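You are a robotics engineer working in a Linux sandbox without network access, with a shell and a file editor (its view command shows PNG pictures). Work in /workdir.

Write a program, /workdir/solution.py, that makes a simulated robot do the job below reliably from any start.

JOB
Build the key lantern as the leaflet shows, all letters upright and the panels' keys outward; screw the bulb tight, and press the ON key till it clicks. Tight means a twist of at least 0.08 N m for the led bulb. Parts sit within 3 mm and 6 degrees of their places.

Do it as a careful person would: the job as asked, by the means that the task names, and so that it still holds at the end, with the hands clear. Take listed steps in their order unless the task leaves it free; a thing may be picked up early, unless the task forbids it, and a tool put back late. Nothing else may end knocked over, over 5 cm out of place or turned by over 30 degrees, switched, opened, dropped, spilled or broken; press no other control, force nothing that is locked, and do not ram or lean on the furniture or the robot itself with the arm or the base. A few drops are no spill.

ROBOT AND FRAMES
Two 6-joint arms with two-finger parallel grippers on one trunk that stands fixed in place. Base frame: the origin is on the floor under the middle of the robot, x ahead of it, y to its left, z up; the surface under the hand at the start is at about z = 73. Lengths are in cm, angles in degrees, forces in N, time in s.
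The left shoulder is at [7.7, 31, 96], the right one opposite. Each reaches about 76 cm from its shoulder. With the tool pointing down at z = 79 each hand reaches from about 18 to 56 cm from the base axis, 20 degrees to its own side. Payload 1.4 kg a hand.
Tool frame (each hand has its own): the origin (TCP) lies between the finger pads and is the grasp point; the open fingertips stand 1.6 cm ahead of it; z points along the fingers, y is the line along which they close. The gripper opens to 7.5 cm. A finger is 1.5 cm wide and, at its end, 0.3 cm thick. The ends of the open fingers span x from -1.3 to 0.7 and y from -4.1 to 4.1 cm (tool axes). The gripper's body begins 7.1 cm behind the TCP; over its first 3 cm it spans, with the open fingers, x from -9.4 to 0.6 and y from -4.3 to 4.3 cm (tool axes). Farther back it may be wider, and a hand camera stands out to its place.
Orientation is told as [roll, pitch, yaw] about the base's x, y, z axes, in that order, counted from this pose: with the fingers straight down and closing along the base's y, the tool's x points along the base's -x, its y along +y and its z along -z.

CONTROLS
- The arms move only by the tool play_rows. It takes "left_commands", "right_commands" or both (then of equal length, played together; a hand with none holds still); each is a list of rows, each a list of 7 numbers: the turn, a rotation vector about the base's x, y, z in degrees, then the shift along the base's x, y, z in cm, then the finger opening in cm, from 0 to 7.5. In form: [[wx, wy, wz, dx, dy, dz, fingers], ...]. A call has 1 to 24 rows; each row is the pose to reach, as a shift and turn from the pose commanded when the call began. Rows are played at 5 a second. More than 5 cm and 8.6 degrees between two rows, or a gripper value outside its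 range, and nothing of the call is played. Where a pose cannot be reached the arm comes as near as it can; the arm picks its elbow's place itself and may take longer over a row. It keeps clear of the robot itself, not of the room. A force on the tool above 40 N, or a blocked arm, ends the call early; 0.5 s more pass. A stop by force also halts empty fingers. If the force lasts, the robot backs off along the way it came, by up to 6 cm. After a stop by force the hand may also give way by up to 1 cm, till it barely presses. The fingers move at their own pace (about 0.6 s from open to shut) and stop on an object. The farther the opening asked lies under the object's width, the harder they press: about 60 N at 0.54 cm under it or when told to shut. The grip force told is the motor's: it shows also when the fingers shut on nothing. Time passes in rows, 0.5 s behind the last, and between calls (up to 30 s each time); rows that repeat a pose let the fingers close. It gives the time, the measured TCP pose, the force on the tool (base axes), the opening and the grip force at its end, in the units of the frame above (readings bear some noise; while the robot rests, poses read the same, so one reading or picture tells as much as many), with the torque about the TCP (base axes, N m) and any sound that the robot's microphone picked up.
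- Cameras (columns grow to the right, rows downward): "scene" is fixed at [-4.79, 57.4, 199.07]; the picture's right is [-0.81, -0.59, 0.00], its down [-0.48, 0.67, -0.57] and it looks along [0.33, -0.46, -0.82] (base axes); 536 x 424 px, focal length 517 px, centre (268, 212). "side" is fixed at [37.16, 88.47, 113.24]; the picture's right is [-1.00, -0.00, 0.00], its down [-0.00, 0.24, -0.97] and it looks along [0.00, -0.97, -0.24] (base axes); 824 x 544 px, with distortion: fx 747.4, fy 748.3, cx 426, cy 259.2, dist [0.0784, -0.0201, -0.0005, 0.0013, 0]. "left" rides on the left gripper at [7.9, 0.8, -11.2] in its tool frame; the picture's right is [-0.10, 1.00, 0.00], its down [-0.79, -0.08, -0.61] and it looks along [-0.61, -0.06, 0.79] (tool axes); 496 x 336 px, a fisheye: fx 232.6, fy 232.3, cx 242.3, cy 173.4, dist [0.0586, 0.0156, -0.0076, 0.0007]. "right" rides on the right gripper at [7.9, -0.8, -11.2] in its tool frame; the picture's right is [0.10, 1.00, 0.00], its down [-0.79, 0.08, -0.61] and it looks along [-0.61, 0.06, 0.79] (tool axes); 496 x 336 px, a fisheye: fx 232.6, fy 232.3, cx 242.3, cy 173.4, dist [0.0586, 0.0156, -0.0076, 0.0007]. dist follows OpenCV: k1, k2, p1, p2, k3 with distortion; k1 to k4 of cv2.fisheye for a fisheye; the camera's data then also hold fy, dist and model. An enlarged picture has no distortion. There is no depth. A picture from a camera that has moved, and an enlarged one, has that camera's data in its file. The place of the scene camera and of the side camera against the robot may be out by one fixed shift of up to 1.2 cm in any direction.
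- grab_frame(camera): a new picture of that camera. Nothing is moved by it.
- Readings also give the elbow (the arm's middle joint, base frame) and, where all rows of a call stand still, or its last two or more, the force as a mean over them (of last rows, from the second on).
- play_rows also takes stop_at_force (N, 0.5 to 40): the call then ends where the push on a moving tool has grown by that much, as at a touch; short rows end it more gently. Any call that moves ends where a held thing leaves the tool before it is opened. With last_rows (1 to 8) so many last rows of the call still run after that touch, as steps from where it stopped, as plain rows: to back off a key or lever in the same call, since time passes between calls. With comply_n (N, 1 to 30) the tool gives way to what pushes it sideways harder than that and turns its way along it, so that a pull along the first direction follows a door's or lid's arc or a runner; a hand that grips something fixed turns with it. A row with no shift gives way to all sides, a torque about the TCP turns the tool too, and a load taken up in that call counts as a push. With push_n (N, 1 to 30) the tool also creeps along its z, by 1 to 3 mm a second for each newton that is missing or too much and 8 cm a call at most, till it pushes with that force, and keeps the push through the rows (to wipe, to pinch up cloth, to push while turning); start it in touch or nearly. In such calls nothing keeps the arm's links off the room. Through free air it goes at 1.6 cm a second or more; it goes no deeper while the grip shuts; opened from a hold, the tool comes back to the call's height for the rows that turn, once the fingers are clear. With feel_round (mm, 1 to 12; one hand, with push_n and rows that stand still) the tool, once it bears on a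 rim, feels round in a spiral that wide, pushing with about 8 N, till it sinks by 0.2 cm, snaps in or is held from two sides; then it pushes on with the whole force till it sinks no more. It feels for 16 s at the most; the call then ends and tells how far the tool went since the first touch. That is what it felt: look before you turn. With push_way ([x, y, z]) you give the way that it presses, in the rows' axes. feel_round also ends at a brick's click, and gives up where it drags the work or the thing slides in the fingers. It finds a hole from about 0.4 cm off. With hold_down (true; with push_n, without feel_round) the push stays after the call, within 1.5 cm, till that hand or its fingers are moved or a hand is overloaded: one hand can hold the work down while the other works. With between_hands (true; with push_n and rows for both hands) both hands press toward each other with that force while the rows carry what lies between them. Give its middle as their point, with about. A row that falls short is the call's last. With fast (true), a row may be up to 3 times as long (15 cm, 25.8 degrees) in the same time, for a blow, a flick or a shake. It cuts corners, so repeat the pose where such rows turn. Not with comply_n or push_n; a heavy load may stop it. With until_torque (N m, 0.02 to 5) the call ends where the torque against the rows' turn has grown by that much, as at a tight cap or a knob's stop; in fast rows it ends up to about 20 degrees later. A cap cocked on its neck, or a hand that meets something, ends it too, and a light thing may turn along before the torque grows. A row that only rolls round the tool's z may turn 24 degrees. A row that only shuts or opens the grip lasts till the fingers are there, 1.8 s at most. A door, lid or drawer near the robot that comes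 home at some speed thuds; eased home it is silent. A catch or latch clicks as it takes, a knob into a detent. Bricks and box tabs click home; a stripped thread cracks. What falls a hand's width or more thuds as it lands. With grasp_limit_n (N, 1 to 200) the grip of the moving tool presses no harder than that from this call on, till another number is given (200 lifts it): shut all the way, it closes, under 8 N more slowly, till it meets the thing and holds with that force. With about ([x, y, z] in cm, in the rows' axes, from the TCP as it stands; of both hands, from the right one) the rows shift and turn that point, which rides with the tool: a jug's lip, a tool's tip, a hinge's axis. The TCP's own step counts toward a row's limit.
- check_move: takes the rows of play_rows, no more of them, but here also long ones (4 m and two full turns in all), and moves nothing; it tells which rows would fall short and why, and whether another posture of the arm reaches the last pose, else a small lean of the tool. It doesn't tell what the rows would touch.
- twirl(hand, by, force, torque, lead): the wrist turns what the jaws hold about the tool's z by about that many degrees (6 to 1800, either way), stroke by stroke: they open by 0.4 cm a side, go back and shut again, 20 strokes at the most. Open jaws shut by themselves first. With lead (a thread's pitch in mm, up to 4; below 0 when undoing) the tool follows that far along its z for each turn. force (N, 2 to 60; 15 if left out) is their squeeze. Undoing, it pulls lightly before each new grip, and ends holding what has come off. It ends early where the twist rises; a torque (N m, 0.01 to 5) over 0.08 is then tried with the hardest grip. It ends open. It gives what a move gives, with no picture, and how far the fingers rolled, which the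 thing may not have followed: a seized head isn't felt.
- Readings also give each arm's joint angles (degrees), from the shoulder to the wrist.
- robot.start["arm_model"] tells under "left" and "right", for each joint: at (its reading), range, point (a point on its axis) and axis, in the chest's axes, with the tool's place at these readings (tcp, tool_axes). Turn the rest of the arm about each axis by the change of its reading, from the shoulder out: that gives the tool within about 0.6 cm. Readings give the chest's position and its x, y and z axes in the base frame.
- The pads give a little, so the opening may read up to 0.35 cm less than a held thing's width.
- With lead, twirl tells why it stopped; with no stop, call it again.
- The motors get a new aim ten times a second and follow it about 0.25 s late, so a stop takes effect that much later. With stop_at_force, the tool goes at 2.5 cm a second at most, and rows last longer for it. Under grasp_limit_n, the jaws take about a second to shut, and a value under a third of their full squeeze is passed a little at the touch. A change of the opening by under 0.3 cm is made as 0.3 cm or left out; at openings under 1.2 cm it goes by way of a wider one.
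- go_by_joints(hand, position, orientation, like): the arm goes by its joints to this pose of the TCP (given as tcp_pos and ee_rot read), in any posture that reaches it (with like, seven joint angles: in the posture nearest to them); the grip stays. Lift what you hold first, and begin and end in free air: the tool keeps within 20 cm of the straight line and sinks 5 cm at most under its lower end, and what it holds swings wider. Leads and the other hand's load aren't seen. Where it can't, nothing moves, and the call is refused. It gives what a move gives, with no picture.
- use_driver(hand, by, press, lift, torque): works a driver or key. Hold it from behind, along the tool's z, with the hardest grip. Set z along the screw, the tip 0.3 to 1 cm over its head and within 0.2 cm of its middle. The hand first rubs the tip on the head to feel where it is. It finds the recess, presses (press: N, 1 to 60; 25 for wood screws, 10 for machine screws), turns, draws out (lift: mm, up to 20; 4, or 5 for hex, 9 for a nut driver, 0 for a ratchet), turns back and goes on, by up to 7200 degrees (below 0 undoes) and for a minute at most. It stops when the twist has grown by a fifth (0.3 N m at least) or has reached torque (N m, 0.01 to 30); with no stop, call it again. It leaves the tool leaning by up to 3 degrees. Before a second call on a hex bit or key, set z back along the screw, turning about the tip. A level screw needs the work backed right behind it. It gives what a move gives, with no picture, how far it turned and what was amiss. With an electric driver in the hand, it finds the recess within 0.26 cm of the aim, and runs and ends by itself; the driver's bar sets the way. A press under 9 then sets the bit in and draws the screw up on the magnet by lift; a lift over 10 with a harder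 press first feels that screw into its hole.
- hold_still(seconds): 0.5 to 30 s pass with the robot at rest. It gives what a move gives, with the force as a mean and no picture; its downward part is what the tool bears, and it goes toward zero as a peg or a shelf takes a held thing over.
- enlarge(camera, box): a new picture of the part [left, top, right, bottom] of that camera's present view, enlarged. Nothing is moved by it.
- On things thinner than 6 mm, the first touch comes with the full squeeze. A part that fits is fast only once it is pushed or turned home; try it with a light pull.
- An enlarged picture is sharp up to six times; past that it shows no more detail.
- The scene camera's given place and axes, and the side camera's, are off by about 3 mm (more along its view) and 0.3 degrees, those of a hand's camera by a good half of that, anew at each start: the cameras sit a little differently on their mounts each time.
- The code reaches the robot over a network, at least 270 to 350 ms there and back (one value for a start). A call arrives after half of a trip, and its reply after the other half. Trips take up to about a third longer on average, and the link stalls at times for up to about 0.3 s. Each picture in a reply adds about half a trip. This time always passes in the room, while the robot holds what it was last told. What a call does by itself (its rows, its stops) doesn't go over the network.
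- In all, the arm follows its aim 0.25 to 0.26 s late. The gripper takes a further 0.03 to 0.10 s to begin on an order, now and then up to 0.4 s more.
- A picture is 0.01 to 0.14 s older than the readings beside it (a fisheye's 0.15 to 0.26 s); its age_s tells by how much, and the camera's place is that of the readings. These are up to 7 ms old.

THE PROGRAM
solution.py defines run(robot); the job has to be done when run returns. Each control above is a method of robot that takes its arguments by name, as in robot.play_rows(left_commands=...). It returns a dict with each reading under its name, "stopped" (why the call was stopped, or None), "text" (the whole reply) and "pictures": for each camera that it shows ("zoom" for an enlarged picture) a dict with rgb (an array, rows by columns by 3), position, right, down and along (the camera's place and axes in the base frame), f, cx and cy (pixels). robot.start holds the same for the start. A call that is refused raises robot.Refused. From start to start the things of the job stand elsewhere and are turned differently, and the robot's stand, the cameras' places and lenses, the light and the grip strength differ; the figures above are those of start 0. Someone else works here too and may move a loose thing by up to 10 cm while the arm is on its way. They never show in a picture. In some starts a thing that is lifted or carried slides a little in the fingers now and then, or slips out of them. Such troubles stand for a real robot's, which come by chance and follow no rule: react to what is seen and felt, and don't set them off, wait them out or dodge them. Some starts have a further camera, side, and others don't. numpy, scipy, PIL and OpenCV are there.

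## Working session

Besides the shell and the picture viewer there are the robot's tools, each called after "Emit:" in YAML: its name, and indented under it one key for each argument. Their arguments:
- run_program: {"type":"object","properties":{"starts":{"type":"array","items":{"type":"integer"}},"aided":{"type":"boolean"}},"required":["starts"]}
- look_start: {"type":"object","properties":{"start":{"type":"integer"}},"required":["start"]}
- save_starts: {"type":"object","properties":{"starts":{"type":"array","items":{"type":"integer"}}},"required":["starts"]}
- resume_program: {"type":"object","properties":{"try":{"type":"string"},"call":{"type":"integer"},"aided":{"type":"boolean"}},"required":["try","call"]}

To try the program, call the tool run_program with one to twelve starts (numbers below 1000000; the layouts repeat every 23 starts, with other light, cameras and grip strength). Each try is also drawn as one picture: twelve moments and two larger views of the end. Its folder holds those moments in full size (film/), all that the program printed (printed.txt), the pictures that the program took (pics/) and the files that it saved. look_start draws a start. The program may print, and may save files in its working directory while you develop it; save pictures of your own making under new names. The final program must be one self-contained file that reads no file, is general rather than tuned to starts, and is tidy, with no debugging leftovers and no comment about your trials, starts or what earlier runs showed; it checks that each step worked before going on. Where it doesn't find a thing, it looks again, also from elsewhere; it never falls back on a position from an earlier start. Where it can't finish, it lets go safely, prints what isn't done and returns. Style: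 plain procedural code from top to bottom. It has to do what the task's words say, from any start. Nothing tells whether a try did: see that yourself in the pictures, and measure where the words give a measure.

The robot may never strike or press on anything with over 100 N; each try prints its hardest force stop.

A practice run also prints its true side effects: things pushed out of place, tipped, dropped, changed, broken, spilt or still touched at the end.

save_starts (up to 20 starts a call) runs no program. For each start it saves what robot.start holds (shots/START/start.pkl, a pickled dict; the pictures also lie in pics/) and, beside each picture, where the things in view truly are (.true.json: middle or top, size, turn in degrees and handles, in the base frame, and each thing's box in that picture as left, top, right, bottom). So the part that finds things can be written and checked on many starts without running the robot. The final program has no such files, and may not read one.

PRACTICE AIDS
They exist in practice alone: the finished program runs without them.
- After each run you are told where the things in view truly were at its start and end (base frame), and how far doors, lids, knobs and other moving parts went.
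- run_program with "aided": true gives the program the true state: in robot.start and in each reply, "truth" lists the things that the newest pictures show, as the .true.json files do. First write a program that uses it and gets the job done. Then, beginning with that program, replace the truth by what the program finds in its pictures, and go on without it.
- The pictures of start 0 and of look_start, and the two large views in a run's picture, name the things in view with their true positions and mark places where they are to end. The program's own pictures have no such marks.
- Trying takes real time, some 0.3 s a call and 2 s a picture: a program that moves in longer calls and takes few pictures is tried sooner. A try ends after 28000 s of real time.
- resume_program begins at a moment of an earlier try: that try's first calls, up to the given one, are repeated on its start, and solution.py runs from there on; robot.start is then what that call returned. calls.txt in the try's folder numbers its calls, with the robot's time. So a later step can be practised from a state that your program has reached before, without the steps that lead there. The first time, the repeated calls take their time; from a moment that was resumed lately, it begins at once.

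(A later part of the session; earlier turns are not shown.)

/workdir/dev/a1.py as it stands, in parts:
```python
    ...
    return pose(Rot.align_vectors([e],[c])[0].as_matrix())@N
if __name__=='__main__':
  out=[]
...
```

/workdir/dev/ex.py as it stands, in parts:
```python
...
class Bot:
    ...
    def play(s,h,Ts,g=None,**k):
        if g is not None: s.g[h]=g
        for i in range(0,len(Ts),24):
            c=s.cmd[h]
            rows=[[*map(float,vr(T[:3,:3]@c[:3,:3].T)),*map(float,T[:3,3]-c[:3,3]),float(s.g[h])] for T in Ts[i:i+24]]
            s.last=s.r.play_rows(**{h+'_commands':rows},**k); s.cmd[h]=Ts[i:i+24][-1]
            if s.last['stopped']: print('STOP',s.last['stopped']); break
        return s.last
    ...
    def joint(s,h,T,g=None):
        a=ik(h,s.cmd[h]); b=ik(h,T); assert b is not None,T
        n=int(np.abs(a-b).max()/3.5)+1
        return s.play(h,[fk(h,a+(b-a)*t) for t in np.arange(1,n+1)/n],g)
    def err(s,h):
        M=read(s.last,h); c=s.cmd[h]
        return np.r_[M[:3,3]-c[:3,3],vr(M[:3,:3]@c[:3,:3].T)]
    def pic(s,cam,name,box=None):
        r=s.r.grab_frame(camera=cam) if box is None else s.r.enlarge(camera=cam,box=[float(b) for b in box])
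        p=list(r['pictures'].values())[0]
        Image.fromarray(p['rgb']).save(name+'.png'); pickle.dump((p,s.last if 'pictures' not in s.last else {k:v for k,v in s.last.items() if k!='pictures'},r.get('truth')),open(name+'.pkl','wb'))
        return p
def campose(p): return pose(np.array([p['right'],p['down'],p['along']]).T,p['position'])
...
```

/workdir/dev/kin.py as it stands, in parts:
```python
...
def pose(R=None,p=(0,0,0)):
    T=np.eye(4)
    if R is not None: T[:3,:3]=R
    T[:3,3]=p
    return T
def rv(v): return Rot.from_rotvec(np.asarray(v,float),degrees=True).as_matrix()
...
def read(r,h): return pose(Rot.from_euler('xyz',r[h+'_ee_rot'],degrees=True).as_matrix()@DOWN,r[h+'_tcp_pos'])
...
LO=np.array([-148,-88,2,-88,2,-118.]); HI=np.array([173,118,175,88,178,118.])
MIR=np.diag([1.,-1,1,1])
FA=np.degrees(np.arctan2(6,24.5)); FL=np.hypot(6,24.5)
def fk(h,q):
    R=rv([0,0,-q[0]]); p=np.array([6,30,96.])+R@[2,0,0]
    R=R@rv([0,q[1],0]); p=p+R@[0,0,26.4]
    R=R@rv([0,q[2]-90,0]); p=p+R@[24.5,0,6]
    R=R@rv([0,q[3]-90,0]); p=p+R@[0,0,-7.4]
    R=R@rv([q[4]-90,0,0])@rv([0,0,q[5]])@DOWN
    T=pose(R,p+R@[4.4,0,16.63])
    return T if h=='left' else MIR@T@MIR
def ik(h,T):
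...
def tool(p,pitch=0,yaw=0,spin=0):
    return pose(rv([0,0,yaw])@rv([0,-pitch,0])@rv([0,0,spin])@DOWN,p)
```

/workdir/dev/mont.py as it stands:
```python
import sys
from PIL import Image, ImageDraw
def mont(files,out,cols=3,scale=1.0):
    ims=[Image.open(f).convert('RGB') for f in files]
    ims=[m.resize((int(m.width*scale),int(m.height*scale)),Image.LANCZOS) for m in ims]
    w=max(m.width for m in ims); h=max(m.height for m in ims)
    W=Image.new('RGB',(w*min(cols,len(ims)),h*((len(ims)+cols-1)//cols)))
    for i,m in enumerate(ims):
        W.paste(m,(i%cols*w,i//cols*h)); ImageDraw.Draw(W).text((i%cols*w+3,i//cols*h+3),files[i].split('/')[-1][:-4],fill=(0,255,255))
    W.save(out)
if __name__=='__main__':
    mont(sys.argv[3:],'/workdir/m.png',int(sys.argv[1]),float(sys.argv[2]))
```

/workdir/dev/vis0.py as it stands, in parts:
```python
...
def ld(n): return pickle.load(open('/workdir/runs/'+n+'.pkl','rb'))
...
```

Emit:
run_program:
  starts: [0]
  aided: true

```text
start 0: the program ran to its end; ended at 109 s after 72 calls; force stops 0; side effects: none; picture: runs/010_start0/film.png
truly, at the start (base frame, cm): lantern plinth middle [46.4, -10.2, 75.7], turned -80.0 degrees; frosted tube middle [57.2, 3.9, 77.9], turned 136.0 degrees; corner post middle [61.0, -36.8, 81.1], turned 82.0 degrees; corner post middle [60.2, -42.3, 81.1], turned -8.0 degrees; corner post middle [59.4, -47.9, 81.1], turned 82.0 degrees; corner post middle [58.6, -53.4, 81.1], turned 172.0 degrees; cream key panel middle [40.1, 20.3, 79.4], turned -92.0 degrees; red key panel middle [45.5, 20.1, 79.4], turned -92.0 degrees; cream key panel middle [56.3, 19.7, 79.4], turned -92.0 degrees; red key panel middle [50.9, 19.9, 79.4], turned -92.0 degrees;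 top frame middle [44.1, -36.0, 74.5], turned 111.0 degrees; lantern roof middle [43.6, -55.0, 75.5], turned -84.0 degrees; led bulb middle [40.6, 3.5, 75.2], turned -79.0 degrees; red keycap middle [60.5, -33.1, 74.6], turned 11.0 degrees; post board middle [51.2, -43.9, 74.5], turned -98.0 degrees; panel board middle [48.7, 15.0, 74.9], turned -92.0 degrees
truly, at the end (base frame, cm): lantern plinth middle [46.4, -10.2, 75.7], turned -80.0 degrees; frosted tube middle [57.2, 3.9, 77.9], turned 136.0 degrees; corner post middle [61.0, -36.8, 81.1], turned 82.0 degrees; corner post middle [60.2, -42.3, 81.1], turned -8.0 degrees; corner post middle [59.4, -47.9, 81.1], turned 82.0 degrees; corner post middle [58.6, -53.4, 81.1], turned 172.0 degrees; cream key panel middle [40.1, 20.3, 79.4], turned -92.0 degrees; red key panel middle [45.5, 20.1, 79.4], turned -92.0 degrees; cream key panel middle [56.3, 19.7, 79.4], turned -92.0 degrees; red key panel middle [50.9, 19.9, 79.4], turned -92.0 degrees; top frame middle [44.1, -36.0, 74.5], turned 111.0 degrees; lantern roof middle [43.6, -55.0, 75.5], turned -84.0 degrees; led bulb middle [40.6, 3.5, 75.2], turned -79.0 degrees; red keycap middle [60.5, -33.1, 74.6], turned 11.0 degrees; panel board middle [48.7, 15.0, 74.9], turned -92.0 degrees; post board middle [51.2, -43.9, 74.5], turned -98.0 degrees
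 39.5, 89.6, -7.1]
left_elbow: [26.9, 36.61, 113.4]
right_tcp_pos: [31.09, -53.76, 95.91]
right_ee_rot: [-0.6, -0.4, -0.6]
right_force: [-0.3, 0.2, 0.0]
right_torque: [-0.01, -0.01, 0.02]
right_gripper_width: 7.5
right_grip_force: 0.0
right_joint angles: [-38.8, 23.2, 0.0, 81.3, 74.9, 90.2, -38.2]
right_elbow: [15.67, -37.8, 120.29]
left joints allow a turn about the tool's z of: [110.0, -130.0]
chest position: [-0.02, -0.01, 96.0]
chest axes: [[1.0, 0.0, 0.0], [0.0, 1.0, 0.0001], [0.0, -0.0001, 1.0]]
stopped in row 7 (left hand): the force on the tool changed by as much as was asked; the commanded pose now lies on the row's line, as far along as the tool got
hold None pos [42.53 42.11 74.56] err [0.   0.   0.01 0.   0.   0.  ] jerr [ 0.    0.01  0.   -0.02  0.    0.  ] [-0.1, 0.5, 0.3] [0.0, 0.0, -0.02] None [-0.35, 0.18, 1.3]
up None pos [42.33 41.98 78.64] err [-0.2  -0.13 -0.91 -0.15  0.28 -0.  ] jerr [-0.06 -0.8  -0.95  1.44  0.06 -0.06] [0.1, -0.2, 0.6] [0.01, -0.05, 0.0] None None
down None pos [42.73 42.11 78.45] err [ 0.2   0.    0.9   0.21 -0.57 -0.1 ] jerr [-0.1   1.19  0.28 -0.85 -0.03 -0.  ] [0.6, -0.3, 0.8] [-0.01, 0.01, -0.03] None None
push None pos [43.14 42.24 74.49] err [ 0.61  0.13 -3.06  0.3  -1.06 -0.1 ] jerr [-0.08 -3.95 -0.55  5.6   0.04  0.02] [-0.3, 0.9, 4.1] [-0.02, 0.05, 0.03] None [-0.08, 0.21, 1.33]
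t: 105.7
left_tcp_pos: [43.14, 42.24, 74.49]
left_ee_rot: [-0.1, -2.3, 10.5]
left_force: [-0.3, 0.9, 4.1]
left_mean force: [-0.08, 0.21, 1.33]
left_torque: [-0.02, 0.05, 0.03]
left_gripper_width: 0.0
left_grip_force: 43.6
left_joint angles: [-17.6, 49.1, 0.0, 90.0, 38.6, 89.6, -7.1]
left_elbow: [26.91, 36.59, 113.3]
right_tcp_pos: [31.09, -53.76, 95.91]
right_ee_rot: [-0.6, -0.4, -0.6]
right_force: [0.2, -0.9, -0.8]
right_mean force: [0.06, 0.13, -0.09]
right_torque: [0.04, -0.01, 0.0]
right_gripper_width: 7.5
right_grip_force: 0.0
right_joint angles: [-38.8, 23.2, 0.0, 81.3, 74.9, 90.2, -38.2]
right_elbow: [15.67, -37.8, 120.29]
left joints allow a turn about the tool's z of: [110.0, -130.0]
chest position: [-0.02, -0.01, 96.0]
chest axes: [[1.0, 0.0, 0.0], [0.0, 1.0, 0.0], [0.0, 0.0, 1.0]]
hold None pos [43.14 42.24 74.49] err [ 0.61  0.13 -3.06  0.3  -1.06 -0.1 ] jerr [-0.08 -3.95 -0.55  5.6   0.04  0.02] [-0.2, 0.0, 6.0] [-0.01, 0.01, 0.02] None [-0.04, 0.26, 4.78]
up None pos [42.31 41.99 75.11] err [-0.22 -0.12 -5.44 -0.26  0.87 -0.1 ] jerr [-0.08 -6.49 -2.42  8.   -0.01  0.02] [0.5, 0.2, -0.4] [0.03, -0.01, -0.02] None None
```

```bash
cd /workdir/runs/010_start0; grep -v "^right\|^chest\|elbow" printed.txt | cut -c1-220; python3 ../../dev/mont.py 2 1 a.png d.png bz.png cz.png az.png dz.png
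```

```text
   0 e [-0.22  0.5   0.97 -1.1  -0.41  1.47] c-q [-0.22  0.5   0.97 -1.1  -0.41  1.47] pos [0.1  0.13 0.69]
   1 e [-0.24  0.36 -0.53  0.21 -0.32 -0.61] c-q [-0.47  1.21  0.34 -0.78 -0.88  0.72] pos [-0.14 -0.15 -0.04]
   2 e [-0.03 -0.21 -0.53  0.43  0.02 -0.11] c-q [-0.48  0.96 -0.87  0.91 -0.82 -0.85] pos [-0.12 -0.07 -0.35]
   3 e [ 0.08 -0.11 -0.2  -0.13  0.31  0.18] c-q [-0.37 -0.99 -1.02  0.74 -0.53 -0.66] pos [-0.16 -0.08 -0.17]
   4 e [-0.1   0.02  0.01 -0.24  0.11 -0.18] c-q [ 0.14 -0.96 -0.99 -0.73  0.68  0.6 ] pos [-0.06 -0.13  0.  ]
   5 e [ 0.1   0.18 -0.02  0.05 -0.11  0.18] c-q [-0.14 -0.79 -1.02 -0.66  0.56 -0.61] pos [0.   0.11 0.1 ]
   6 e [-0.17  0.04 -0.11  0.36  0.07 -0.18] c-q [ 0.07  0.93 -1.11 -0.35 -0.52  0.61] pos [ 0.13 -0.11  0.  ]
   0 e [-0.32  0.84  0.92 -1.63 -1.01  0.96] c-q [-0.32  0.84  0.92 -1.63 -1.01  0.96] pos [0.02 0.15 0.75]
   1 e [-0.18  0.28 -0.35  0.8  -0.1  -0.3 ] c-q [-0.47  1.09  0.48 -0.67 -1.01  0.57] pos [ 0.18 -0.06  0.11]
   2 e [ 0.14  0.2  -0.27  0.46  0.2  -0.04] c-q [-0.31  1.26 -0.63  0.88 -0.8  -0.81] pos [0.04 0.06 0.07]
   3 e [-0.11 -0.36 -0.18 -0.24 -0.11  0.3 ] c-q [ 0.13  0.89 -0.78  0.6   0.47 -0.47] pos [-0.25 -0.13 -0.37]
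   4 e [ 0.1  -0.28  0.08 -0.38  0.03  0.03] c-q [-0.14 -1.14 -0.68 -0.85 -0.55  0.8 ] pos [-0.16  0.   -0.19]
   5 e [-0.2  -0.26  0.08 -0.14  0.04 -0.51] c-q [ 0.04 -1.37  0.47 -0.95 -0.55  0.26] pos [ 0.01 -0.2  -0.14]
   6 e [-0.05  0.16  0.12  0.21  0.05 -0.11] c-q [-0.28 -1.19  0.58 -0.73 -0.54 -0.86] pos [0.19 0.02 0.2 ]
   0 e [-0.02  0.52 -0.64  0.42  0.02  0.18] c-q [-0.02  0.52 -0.64  0.42  0.02  0.18] pos [-0.12 -0.06  0.08]
   1 e [-0.04  0.23 -0.61  0.37  0.06 -0.52] c-q [-0.04  1.08 -1.19  0.83  0.06  0.26] pos [-0.14 -0.15 -0.09]
   2 e [ 0.09 -0.16  0.25 -0.13  0.1  -0.03] c-q [ 0.09  0.9  -0.87  0.67  0.1  -0.78] pos [0.06 0.06 0.01]
   3 e [-0.03 -0.05  0.1   0.03 -0.05  0.16] c-q [ 0.21 -0.93  0.48 -0.46  0.54 -0.59] pos [0.06 0.03 0.02]
   4 e [-0.07 -0.04 -0.09  0.24 -0.19 -0.34] c-q [ 0.17 -0.93  0.38 -0.25  0.4   0.44] pos [ 0.04 -0.01 -0.05]
   5 e [ 0.16 -0.01 -0.11  0.25 -0.15 -0.03] c-q [-0.08 -0.89 -0.5   0.72 -0.73 -0.79] pos [-0.02  0.16 -0.04]
   6 e [-0.06 -0.04 -0.01 -0.11 -0.03  0.3 ] c-q [ 0.18 -0.92 -0.5   0.59 -0.75 -0.46] pos [-0.05 -0.03 -0.05]
0 None pos [41.93 41.9  78.26] err [-0.07 -0.1   0.26 -0.17 -0.74  0.7 ] jerr [ 0.12  1.06 -1.13  0.73  0.38 -0.58] [-1.5, -0.1, 0.0] [-0.02, -0.03, 0.03] None [-2.48, -0.65, 0.25]
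1 None pos [41.74 41.84 77.7 ] err [-0.26 -0.16  0.4  -0.39 -0.07  0.7 ] jerr [ 0.13  0.98 -0.76 -0.27  0.4  -0.57] [-1.4, -0.2, 0.4] [-0.04, 0.0, 0.03] None [-2.5, -0.5, 0.68]
2 None pos [42.01 41.94 77.34] err [ 0.01 -0.06  0.74 -0.19 -0.64  0.7 ] jerr [ 0.14  1.38 -0.49 -0.33  0.37 -0.56] [-1.0, 0.3, -0.1] [-0.01, 0.01, 0.03] None [-1.1, -0.19, 0.71]
3 None pos [42.18 41.97 76.72] err [ 0.18 -0.03  0.82 -0.15 -0.84  0.7 ] jerr [ 0.11  1.35 -0.19 -0.4   0.39 -0.59] [-1.6, 0.5, 0.8] [-0.03, 0.01, 0.03] None [-0.84, -0.25, 0.75]
4 None pos [42.3  42.   76.01] err [ 0.3   0.    0.81 -0.12 -1.04  0.6 ] jerr [ 0.1   1.31 -0.1  -0.25  0.42 -0.5 ] [0.2, 0.0, 1.0] [-0.04, 0.01, 0.04] None [-0.65, 0.16, 0.79]
5 None pos [42.31 42.03 75.37] err [ 0.31  0.03  0.87 -0.13 -0.94  0.6 ] jerr [ 0.13  1.29  0.07 -0.51  0.41 -0.47] [-0.8, 0.4, 0.8] [-0.04, 0.01, 0.07] None [-0.71, -0.04, 0.97]
6 None pos [42.46 42.06 74.78] err [ 0.46  0.06  0.98 -0.08 -1.23  0.6 ] jerr [ 0.13  1.44  0.14 -0.43  0.45 -0.48] [-0.1, 0.5, 1.2] [-0.01, 0.01, 0.01] None [0.06, 0.16, 0.72]
7 None pos [42.49 42.06 74.47] err [ 0.49  0.06  1.37  0.02 -1.22  0.6 ] jerr [ 0.07  1.95  0.24 -1.03  0.35 -0.53] [0.5, -0.6, 5.5] [0.0, 0.03, 0.02] None [-0.21, 0.19, 4.61]
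8 None pos [42.49 42.08 74.43] err [ 0.49  0.08  2.03  0.02 -1.22  0.6 ] jerr [ 0.1   2.86  0.3  -1.99  0.35 -0.5 ] [-1.1, 0.0, 6.9] [-0.07, 0.05, 0.04] None [-1.05, -0.53, 6.74]
9 None pos [42.48 42.09 74.34] err [ 0.48  0.09  2.64  0.02 -1.22  0.6 ] jerr [ 0.12  3.74  0.26 -2.84  0.35 -0.48] [-1.4, -0.2, 10.4] [-0.04, 0.03, 0.02] None [-1.65, -0.66, 9.78]
10 None pos [42.48 42.1  74.29] err [ 0.48  0.1   3.29 -0.   -1.12  0.6 ] jerr [ 0.12  4.6   0.37 -3.91  0.33 -0.48] [-2.9, -0.6, 14.6] [-0.02, 0.05, 0.05] None [-2.37, -1.11, 14.1]
11 None pos [42.51 42.11 74.25] err [ 0.51  0.11  3.95 -0.05 -0.82  0.6 ] jerr [ 0.11  5.27  0.84 -5.34  0.3  -0.49] [-2.5, -1.4, 18.6] [-0.02, -0.06, 0.05] None [-3.12, -0.92, 18.39]
up None pos [41.95 41.89 77.06] err [-0.05 -0.11 -0.94 -0.33  0.14  0.5 ] jerr [ 0.04 -1.15 -0.39  1.3   0.27 -0.46] [0.6, -0.6, -1.2] [-0.03, -0.07, -0.01] None None
STOP stopped in row 7 (left hand): the force on the tool changed by as much as was asked; the commanded pose now lies on the row's line, as far along as the tool got
stop stopped in row 7 (left hand): the force on the tool changed by as much as was asked; the commanded pose now lies on the row's line, as far along as the tool got pos [42.53 42.11 74.55] err [ 0.53  0.11  6.55  0.02 -
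t: 99.0
left_tcp_pos: [42.53, 42.11, 74.55]
left_ee_rot: [-0.2, -1.2, 10.6]
left_force: [0.4, 0.2, 1.8]
left_torque: [0.04, 0.0, 0.02]
left_gripper_width: 0.0
left_grip_force: 43.9
left_joint angles: [-17.7, 48.9, 0.0, 90.5, 39.5, 89.6, -7.1]
left joints allow a turn about the tool's z of: [110.0, -130.0]
stopped in row 7 (left hand): the force on the tool changed by as much as was asked; the commanded pose now lies on the row's line, as far along as the tool got
hold None pos [42.53 42.11 74.56] err [0.   0.   0.01 0.   0.   0.  ] jerr [ 0.    0.01  0.   -0.02  0.    0.  ] [-0.1, 0.5, 0.3] [0.0, 0.0, -0.02] None [-0.35, 0.18, 1.3]
up None pos [42.33 41.98 78.64] err [-0.2  -0.13 -0.91 -0.15  0.28 -0.  ] jerr [-0.06 -0.8  -0.95  1.44  0.06 -0.06] [0.1, -0.2, 0.6] [0.01, -0.05, 0.0] None None
down None pos [42.73 42.11 78.45] err [ 0.2   0.    0.9   0.21 -0.57 -0.1 ] jerr [-0.1   1.19  0.28 -0.85 -0.03 -0.  ] [0.6, -0.3, 0.8] [-0.01, 0.01, -0.03] None None
push None pos [43.14 42.24 74.49] err [ 0.61  0.13 -3.06  0.3  -1.06 -0.1 ] jerr [-0.08 -3.95 -0.55  5.6   0.04  0.02] [-0.3, 0.9, 4.1] [-0.02, 0.05, 0.03] None [-0.08, 0.21, 1.33]
t: 105.7
left_tcp_pos: [43.14, 42.24, 74.49]
left_ee_rot: [-0.1, -2.3, 10.5]
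left_force: [-0.3, 0.9, 4.1]
left_mean force: [-0.08, 0.21, 1.33]
left_torque: [-0.02, 0.05, 0.03]
left_gripper_width: 0.0
left_grip_force: 43.6
left_joint angles: [-17.6, 49.1, 0.0, 90.0, 38.6, 89.6, -7.1]
left joints allow a turn about the tool's z of: [110.0, -130.0]
hold None pos [43.14 42.24 74.49] err [ 0.61  0.13 -3.06  0.3  -1.06 -0.1 ] jerr [-0.08 -3.95 -0.55  5.6   0.04  0.02] [-0.2, 0.0, 6.0] [-0.01, 0.01, 0.02] None [-0.04, 0.26, 4.78]
up None pos [42.31 41.99 75.11] err [-0.22 -0.12 -5.44 -0.26  0.87 -0.1 ] jerr [-0.08 -6.49 -2.42  8.   -0.01  0.02] [0.5, 0.2, -0.4] [0.03, -0.01, -0.02] None None
```

View /workdir/m.png

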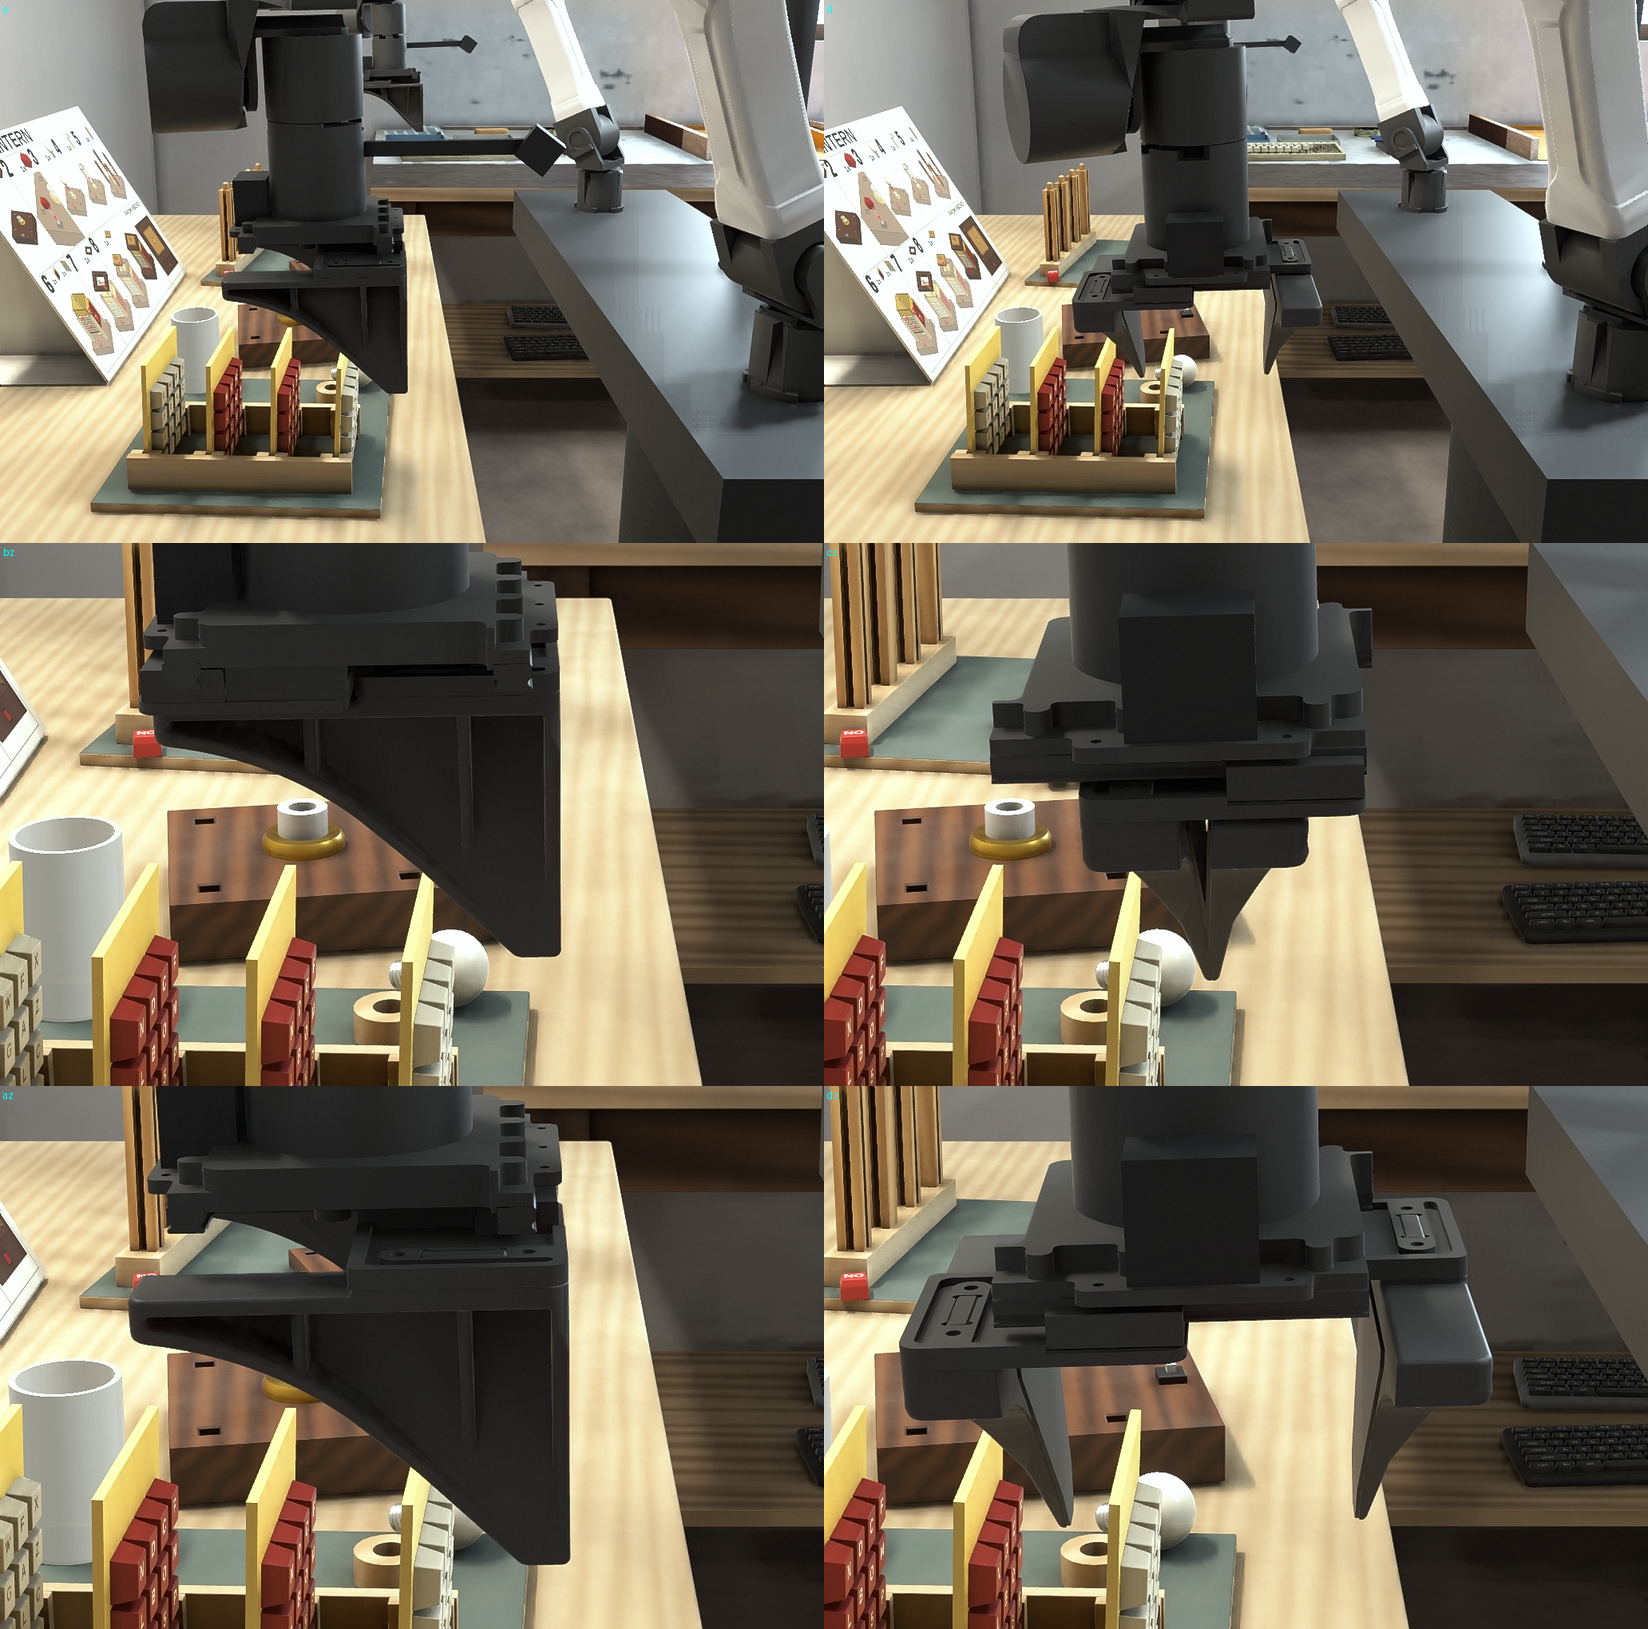

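```bash
cd /workdir/dev; cat > feas.py <<'E'
from kin import *
import json,glob
def truth(s):
    th={}
    for s2 in (s,s+23):
      for f in glob.glob(f'/workdir/shots/{s2}/pics/*.true.json'):
        for t in json.load(open(f))['things']:
            if not any(u['name']==t['name'] and np.linalg.norm(np.subtract(u['centre'],t['centre']))<2 for u in th.values()): th[len(th)]=t
    return list(th.values())
def ikv(h,T):
    if h=='right': T=MIR@T@MIR
    R=T[...,:3,:3]; w=T[...,:3,3]-R@[4.4,0,16.63]-[6,30,96]
    az=np.arctan2(w[...,1],w[...,0]); c,s=np.cos(az)[...,None],np.sin(az)[...,None]
    M=np.stack([c*R[...,0,:]+s*R[...,1,:],c*R[...,1,:]-s*R[...,0,:],R[...,2,:]],-2)*[-1,1,-1]
    a=np.arctan2(M[...,0,2],M[...,2,2]); b=-np.arcsin(np.clip(M[...,1,2],-1,1)); cc=np.arctan2(M[...,1,0],M[...,1,1])
    r=np.hypot(w[...,0],w[...,1])-2+7.4*np.sin(a); z=w[...,2]+7.4*np.cos(a); d=np.hypot(r,z)
    e=np.arccos(np.clip((d*d-26.4**2-FL**2)/(2*26.4*FL),-1,1))
    q2=np.arctan2(r,z)-np.arctan2(FL*np.sin(e),26.4+FL*np.cos(e)); q4=e+np.radians(FA)
    q=np.degrees(np.stack([-az,q2,q4,a+np.pi-q2-q4,b+np.pi/2,cc],-1))
    m=np.minimum(np.minimum(q-LO,HI-q).min(-1),(26.4+FL-d)*4)
    return q,m
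def P(t,z=None): 
    c=np.array(t['centre'],float)
    if z is not None: c[2]=z
    return pose(rv([0,0,t['yaw']]),c)
def up(T,z): return pose(None,[0,0,z])@T
def margin(h,Ts): return np.min([ikv(h,T)[1] for T in Ts],0)
if __name__=='__main__':
  for s in range(23):
    th=truth(s); g=lambda n:[t for t in th if n in t['name']]
    L=P(g('plinth')[0],76.2)@pose(None,[0,1.6,0])
    tl=np.arange(-35,66,5); spec=[(sp,a,x) for sp in (0,180) for a in tl for x in (-2,0,2)]
    G=np.array([pose(None,[x,0,10])@tool([0,0,0],a,sp) for sp,a,x in spec])
    line=''
    for k in range(4):
        Tg=L@pose(rv([0,0,90*k]))@pose(None,[0,-5,0]); best=[]
        for t in sorted(g('cream' if k%2==0 else 'red key p'),key=lambda t:t['centre'][0]):
            A=P(t,73.9); m=np.minimum(margin('left',[A@G,up(A,4)@G]),margin('left',[Tg@G,up(Tg,12.8)@G])); i=m.argmax()
            best.append('%3.0f@%3d'%(m[i],spec[i][1]))
        line+=' '.join(best)+' |'
    G=np.array([tool([0,0,9.7],a,sp) for sp in (0,90,180,270) for a in tl]); M=np.zeros((4,4))
    for i,t in enumerate(g('corner post')):
        for k in range(4):
            Tg=L@pose(rv([0,0,90*k]))@pose(None,[5,5,0]); A=P(t,76)
            M[i,k]=np.minimum(margin('right',[A@G,up(A,3)@G]),margin('right',[Tg@G,up(Tg,3)@G])).max()
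    import itertools
    pm=max(min(M[i,p[i]] for i in range(4)) for p in itertools.permutations(range(4)))
    print('%2d'%s,L[:2,3].round(),'%4d'%g('plinth')[0]['yaw'],line,'posts %.0f'%pm)
E
python3 feas.py
```

```text
 0 [ 48. -10.]  -80  25@ 55   5@ 55 | -4@ 65  -4@ 65 | -9@ 50 -15@-20 |  1@ 40  -2@ 40 | posts 5
 1 [49. -7.]  -85  18@ 50  -6@ 40 |  6@ 65   3@ 65 | -6@ 55 -16@-30 |  7@ 40  -3@ 40 | posts 10
 2 [47. -3.] -110  13@-35   6@-25 |  4@ 35   7@ 40 |-17@ 65 -17@ 65 | 28@ 45  28@ 45 | posts 33
 3 [48. -7.]   17  -5@ 65  -5@ 65 | -3@ 40  -1@ 40 |  6@-35  -0@-20 | 26@ 50  26@ 50 | posts 12
 4 [51.  2.] -128 -17@ 20 -17@ 20 | 11@ 40  13@ 40 |-36@-35 -36@-35 | 20@ 45  21@ 45 | posts 13
 5 [ 54. -12.] -149 -18@ 65 -22@ 60 |  7@ 55   7@ 55 |-56@ 65 -56@ 65 | -1@ 50  -6@ 55 | posts 2
 6 [50. -9.]  -41  13@ 55  -6@ 40 |-63@-35 -63@-35 |  4@ 40 -12@ 40 |-26@-35 -26@-35 | posts 12
 7 [50. -6.]  -76  -3@ 30 -13@ 20 |-11@-35 -13@-35 | 20@ 65  17@ 65 | 28@ 60  28@ 60 | posts 13
 8 [47. -8.]  145   3@ 30 -11@ 25 |-14@ 35 -14@ 35 | 25@ 55   2@ 50 |-45@-35 -45@-35 | posts 24
 9 [ 43. -20.]  -66  28@ 60  28@ 60 |-59@ 65 -59@ 65 |-16@ 35 -13@ 45 |-22@-35 -22@-35 | posts 35
10 [47. -8.]  -33  10@ 45  -8@ 35 |-41@-35 -41@-35 | 15@ 45  -8@ 35 |-13@ 40 -13@ 40 | posts 28
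11 [ 46. -10.] -117   1@ 60 -14@-15 | 11@ 50   1@ 45 |-32@ 65 -32@ 65 | 14@ 45   2@ 40 | posts 37
12 [49. -7.]   96  -0@ 55  -1@ 60 | 13@ 50  15@ 50 |  7@ 35   6@ 40 | -4@ 55  -1@ 60 | posts 18
13 [47. -8.] -112  12@ 65   3@-35 | 19@ 55  19@ 55 |-25@ 65 -28@ 60 |  7@ 30   2@ 35 | posts 38
14 [48. -1.]   13   1@ 50   4@ 55 |  7@ 50   7@ 50 | 14@ 40  12@ 35 | 18@ 40  19@ 40 | posts 14
15 [ 48. -11.]  100  -4@ 55 -11@ 50 |  5@ 50   6@ 50 | 13@ 50   7@ 45 | -9@ 65  -7@ 65 | posts 8
16 [49. -7.]  175  13@ 45   9@ 45 |  8@ 45  10@ 45 |  0@ 45  -2@ 55 | -6@ 65  -3@ 65 | posts 30
17 [49. -5.] -137 -15@ 30 -15@ 30 | -1@ 30   2@ 35 |-41@-35 -41@-35 | 30@ 55  30@ 55 | posts 19
18 [48.  3.] -138  19@ 65  14@-35 |  8@ 25  10@ 20 |-14@-35 -14@-35 | 32@ 50  30@ 50 | posts 23
19 [ 50. -11.]   -2   7@ 65   7@ 65 |-18@-35 -18@-35 | -8@ 35 -13@ 35 | 23@ 65  23@ 65 | posts 27
20 [52.  2.] -126 -17@ 20 -17@ 20 |  7@ 30   3@ 30 |-41@-35 -41@-35 | 26@ 50  21@ 50 | posts -8
21 [45.  5.]  -87   9@ 20  13@ 25 |  5@ 30   5@ 25 | 22@ 60  24@ 60 | 36@ 40  35@ 40 | posts 28
22 [ 49. -10.]  134  18@ 55 -10@ 40 |-22@-35 -22@-35 |  4@ 45 -17@ 35 |-59@-35 -59@-35 | posts 8
```

```bash
cd /workdir/dev; cat > feas2.py <<'E'
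from feas import *
for s in range(23):
    th=truth(s); g=lambda n:[t for t in th if n in t['name']]
    t=max(g('cream'),key=lambda t:t['centre'][0]); A=P(t,73.9)
    line=''
    for sp in (0,180):
        for a in (-30,-15,0,15,30,45,60,75,90):
            G=np.array([pose(None,[x,0,10])@tool([0,0,0],a,sp) for x in (-3,0,3)])
            line+='%4.0f'%margin('left',[A@G,up(A,3.5)@G]).max()
        line+=' |'
    print('%2d'%s,t['centre'][:2],t['yaw'],line)
E
python3 feas2.py; cd ..; python3 -c "
from PIL import Image
ims=[Image.open(f'/workdir/shots/{s}/pics/000_scene.png') for s in range(10,23)]
W=Image.new('RGB',(440*4,348*4))
for i,m in enumerate(ims): W.paste(m.resize((440,348),Image.LANCZOS),(i%4*440,i//4*348))
W.crop((0,0,1760,1392)).save('/workdir/m1.png')
"
```

```text
 0 [56.3, 19.7] -92.0  -11  -7  -5   1   3   6   6  -1 -74 |   7   4   2  -8 -12 -18 -28 -47 -74 |
 1 [59.2, 26.7] -88.0  -14 -11  -8  -7  -6  -5  -8 -20 -74 |  -4  -5  -7  -8 -10 -15 -23 -42 -74 |
 2 [52.3, 32.6] -95.0   24  23  19  16  10  -1 -21 -47 -74 |   7  13  17  19  21  23  20   4 -74 |
 3 [53.8, 21.7] -91.0   -4   6  10  12  13  16  16   3 -74 |  17  15  13  10   3 -12 -29 -47 -74 |
 4 [52.2, 33.0] -90.0   20  20  18  17  14   6  -9 -42 -74 |  12  16  18  18  19  17   9 -14 -74 |
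 5 [56.4, 22.6] -96.0   -7  -5  -0  -0   2  -2 -14 -30 -74 |   2   2   1  -1  -8 -12 -20 -38 -74 |
 6 [58.9, 27.5] -89.0  -11  -8  -7  -7  -6  -6 -11 -25 -74 |  -5  -5  -6  -7  -8 -12 -21 -39 -74 |
 7 [55.3, 33.8] -100.0   18  15  12   6  -9 -22 -33 -51 -74 | -13  -9   6  10  14  17  21  13 -74 |
 8 [58.0, 27.4] -84.0  -12  -7  -5  -4  -1   2   3 -12 -74 |   3   1  -5  -8 -11 -17 -27 -46 -74 |
 9 [48.1, 13.8] -94.0    1  12  19  25  30  36  28  13 -62 |  30  26  20  14   6  -9 -37 -54 -74 |
10 [58.4, 24.2] -97.0   -6  -5  -6  -6  -6 -10 -17 -35 -74 |  -8  -6  -6  -6  -6  -8 -15 -32 -74 |
11 [60.1, 23.2] -97.0  -14 -13 -13 -13 -13 -14 -19 -32 -74 | -14 -12 -13 -13 -13 -15 -19 -33 -74 |
12 [52.8, 27.4] -95.0   17  18  17  16  14   8  -6 -40 -74 |  13  16  16  16  17  13   3 -24 -74 |
13 [57.2, 23.0] -90.0  -10  -7  -5  -3   1   3   3 -15 -74 |   4   2  -3  -7 -11 -16 -26 -45 -74 |
14 [51.9, 28.7] -91.0   16  19  19  19  18  13   3 -25 -74 |  18  19  19  18  17  12  -0 -29 -74 |
15 [53.2, 20.2] -99.0    8  10  11  11  12  11   2 -31 -74 |  13  13  12  11   9   2 -16 -40 -74 |
16 [52.9, 28.2] -93.0   16  17  16  16  14   9  -3 -38 -74 |  14  16  16  16  16  11   1 -30 -74 |
17 [53.0, 28.8] -106.0   27  24  19  13   3 -14 -34 -52 -74 |  -5   8  15  19  23  26  28  13 -66 |
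18 [54.7, 40.5] -89.0   14  11   9   5  -8 -19 -30 -49 -74 | -12  -8   4   8  10  13  14  12 -74 |
19 [52.2, 18.0] -90.0  -14   5  12  17  20  24  27  13 -74 |  24  21  18  11   1 -23 -34 -52 -74 |
20 [57.5, 37.0] -90.0    3   1  -5  -7 -10 -16 -26 -45 -74 | -11  -7  -5  -4  -2   2   1 -15 -74 |
21 [48.5, 33.7] -97.0   31  28  26  20  12   2 -14 -43 -74 |  12  19  24  27  32  34  27  12 -62 |
22 [60.2, 25.6] -100.0   -8  -9 -11 -12 -14 -19 -25 -41 -74 | -18 -15 -12 -12 -10  -9 -11 -20 -74 |
```

View /workdir/m1.png

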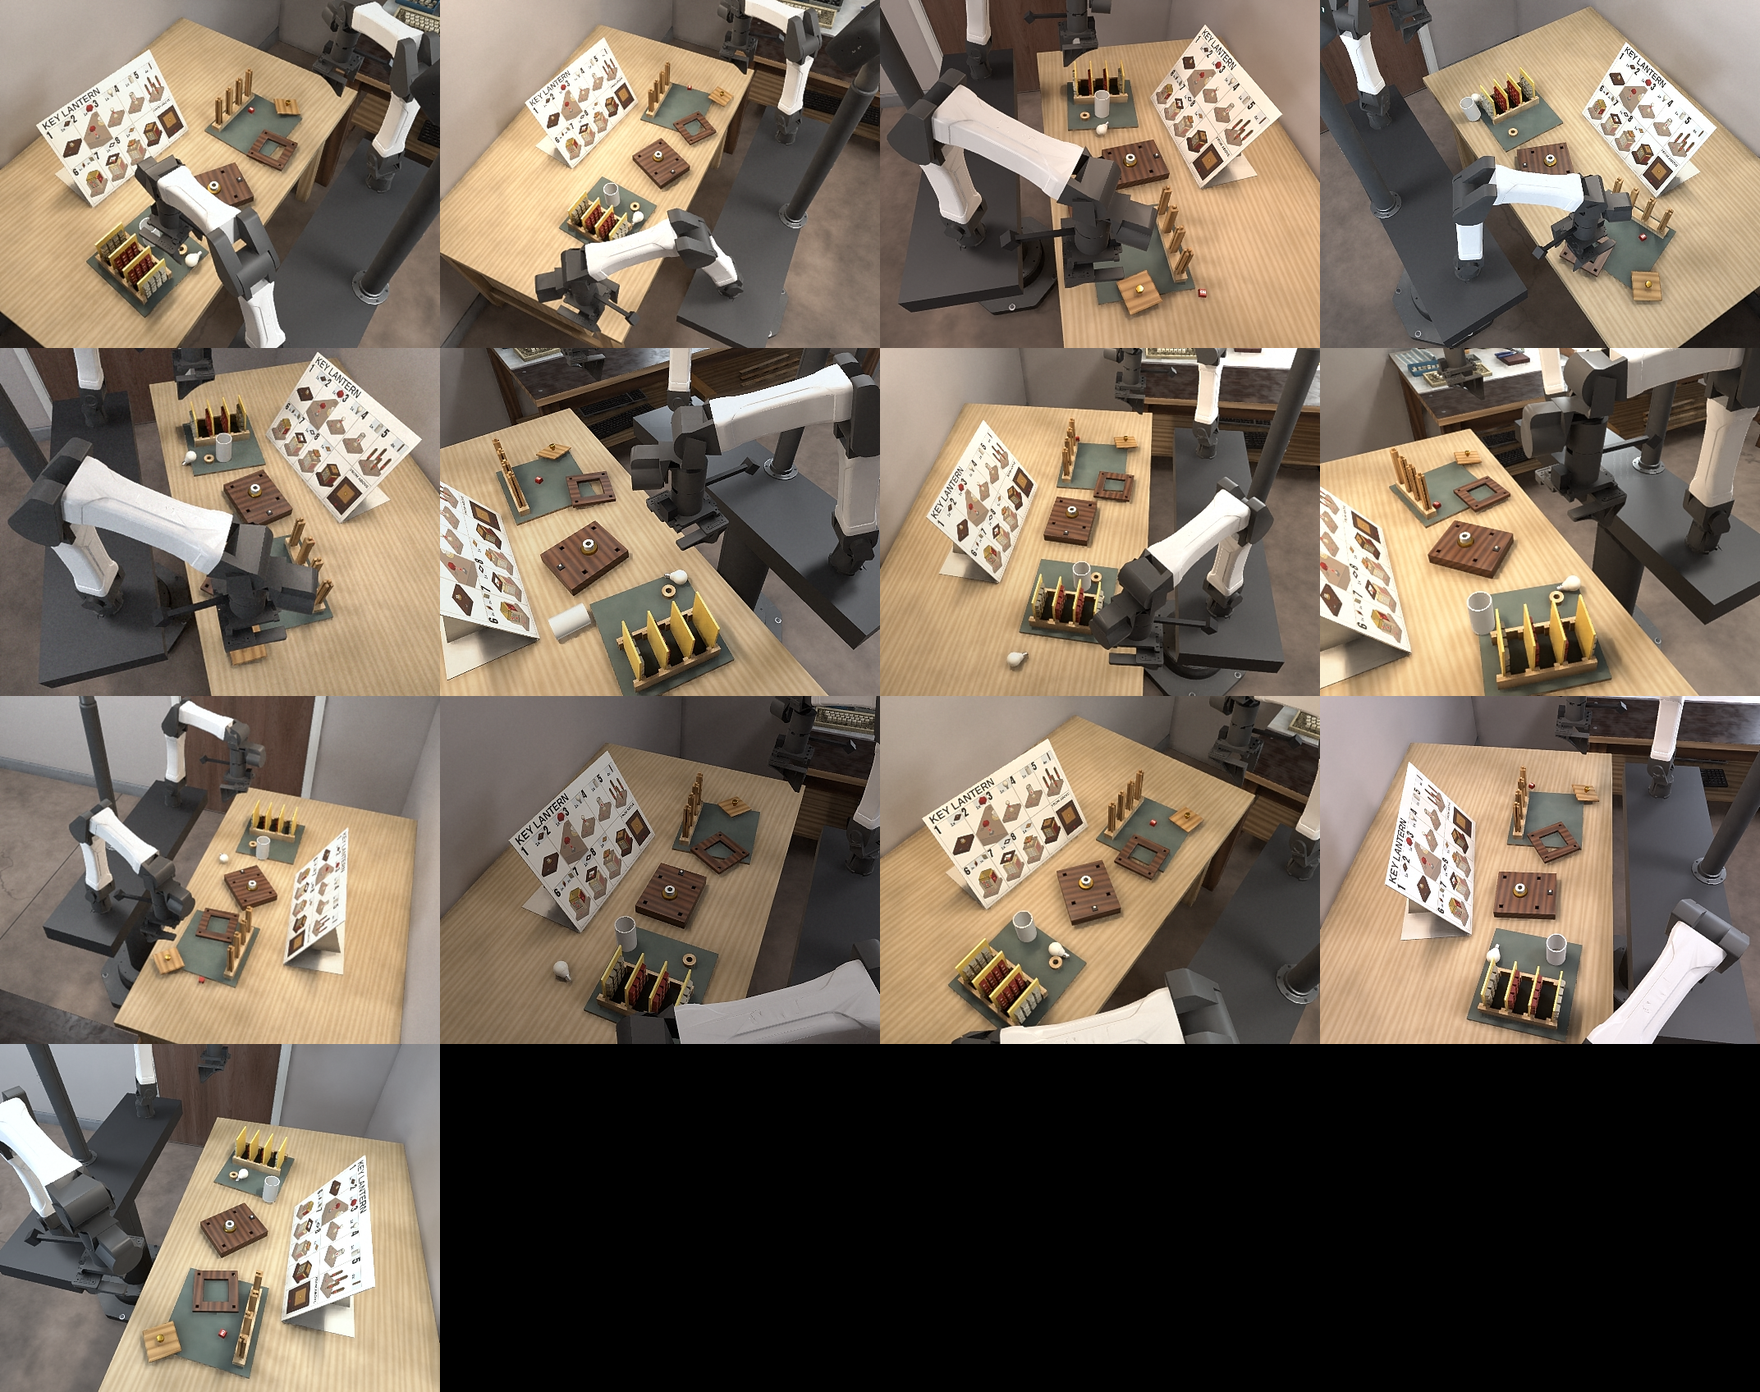

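```bash
cd /workdir
python3 -c "
import sys; sys.path.insert(0,'dev')
from vis0 import *
p=ld('007_start0/d_bulb')[0]; C=campose(p); C[:3,3]+=[-0.29,0.87,-0.26]; C[:3,:3]=rv([-0.04,0.02,-0.23])@C[:3,:3]
for z in (75.3,75.5,75.7):
  for u in [(185,295),(31,296),(110,295)]:
    d=C[:3,:3]@[(u[0]-p['cx'])/p['f'],(u[1]-p['cy'])/p['f'],1]; print(C[:3,3]+d*(z-C[2,3])/d[2])
"
cat > solution.py <<'E'
import sys,os; sys.path.insert(0,'/workdir/dev')
from ex import *
def run(robot):
    b=Bot(robot)
    def st(h,n): print(n,b.last['stopped'],'pos',read(b.last,h)[:3,3],'err',b.err(h),b.last[h+'_gripper_width'],b.last[h+'_force'],[(t['name'],t['centre'],t['yaw']) for t in b.last['truth'] if 'plinth' in t['name'] or 'panel board' in t['name']])
    if os.getcwd().endswith('start0'):
        h='left'
        b.joint(h,tool([43.8,9,90],5,0),5.0); b.line(h,tool([43.8,9,75.8],5,0),hold=2); b.pic('left','a',[120,60,370,330]); b.pic('scene','s0',[120,150,320,320])
        b.play(h,[b.cmd[h]]*5,0); st(h,'grip')
        for k in range(1,5): b.line(h,tool([43.8-2*k,9,76],5,0),hold=2); st(h,k)
        b.play(h,[b.cmd[h]]*4,5.0); b.line(h,tool([37,9,92],5,0)); b.joint(h,tool([28,40,98],0,0))
        h='right'
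        b.joint(h,tool([47.6,-9.2,90],12,28),5.0); b.line(h,tool([47.6,-9.2,78.6],12,28),hold=2); b.pic('right','b',[120,60,370,330])
        b.play(h,[b.cmd[h]]*5,0); st(h,'grip')
        for k in range(1,5): b.line(h,tool([47.6-2*k,-9.2,78.6],12,28+10*k),hold=2); st(h,k); b.pic('scene',f's{k}',[120,150,320,320])
        b.line(h,tool([39.6,-9.2,83],12,68),hold=3); st(h,'lift');b.pic('scene','s5',[120,150,320,320])
        b.line(h,tool([39.6,-9.2,78.6],12,68),hold=3); st(h,'down')
        b.play(h,[b.cmd[h]]*4,5.0); b.line(h,tool([39.6,-9.2,92],12,68))
    else:
        h='right'; T=tool([42,-12,90],15,26); b.joint(h,T); q0=ik(h,T); log=[]
        for j in range(6):
            A=[.8,2,1.8,1.8,1.8,1.8][j]
            d=np.zeros(6); d[j]=-A*2; b.play(h,[fk(h,q0+d)]*2)
            for k in list(np.linspace(-1,1,11))+list(np.linspace(.8,-1,10)):
                d[j]=k*A; b.play(h,[fk(h,q0+d)]); p=robot.enlarge(camera=h,box=[200,30,320,120])['pictures']['zoom']
                log.append((j,q0+d,b.last,p))
        pickle.dump(log,open('log.pkl','wb'))
E

```

```text
[42.32  8.08 75.3 ]
[43.95  8.11 75.3 ]
[43.12  8.08 75.3 ]
[42.29  8.51 75.5 ]
[43.91  8.54 75.5 ]
[43.08  8.51 75.5 ]
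[42.27  8.95 75.7 ]
[43.88  8.97 75.7 ]
[43.05  8.94 75.7 ]
```

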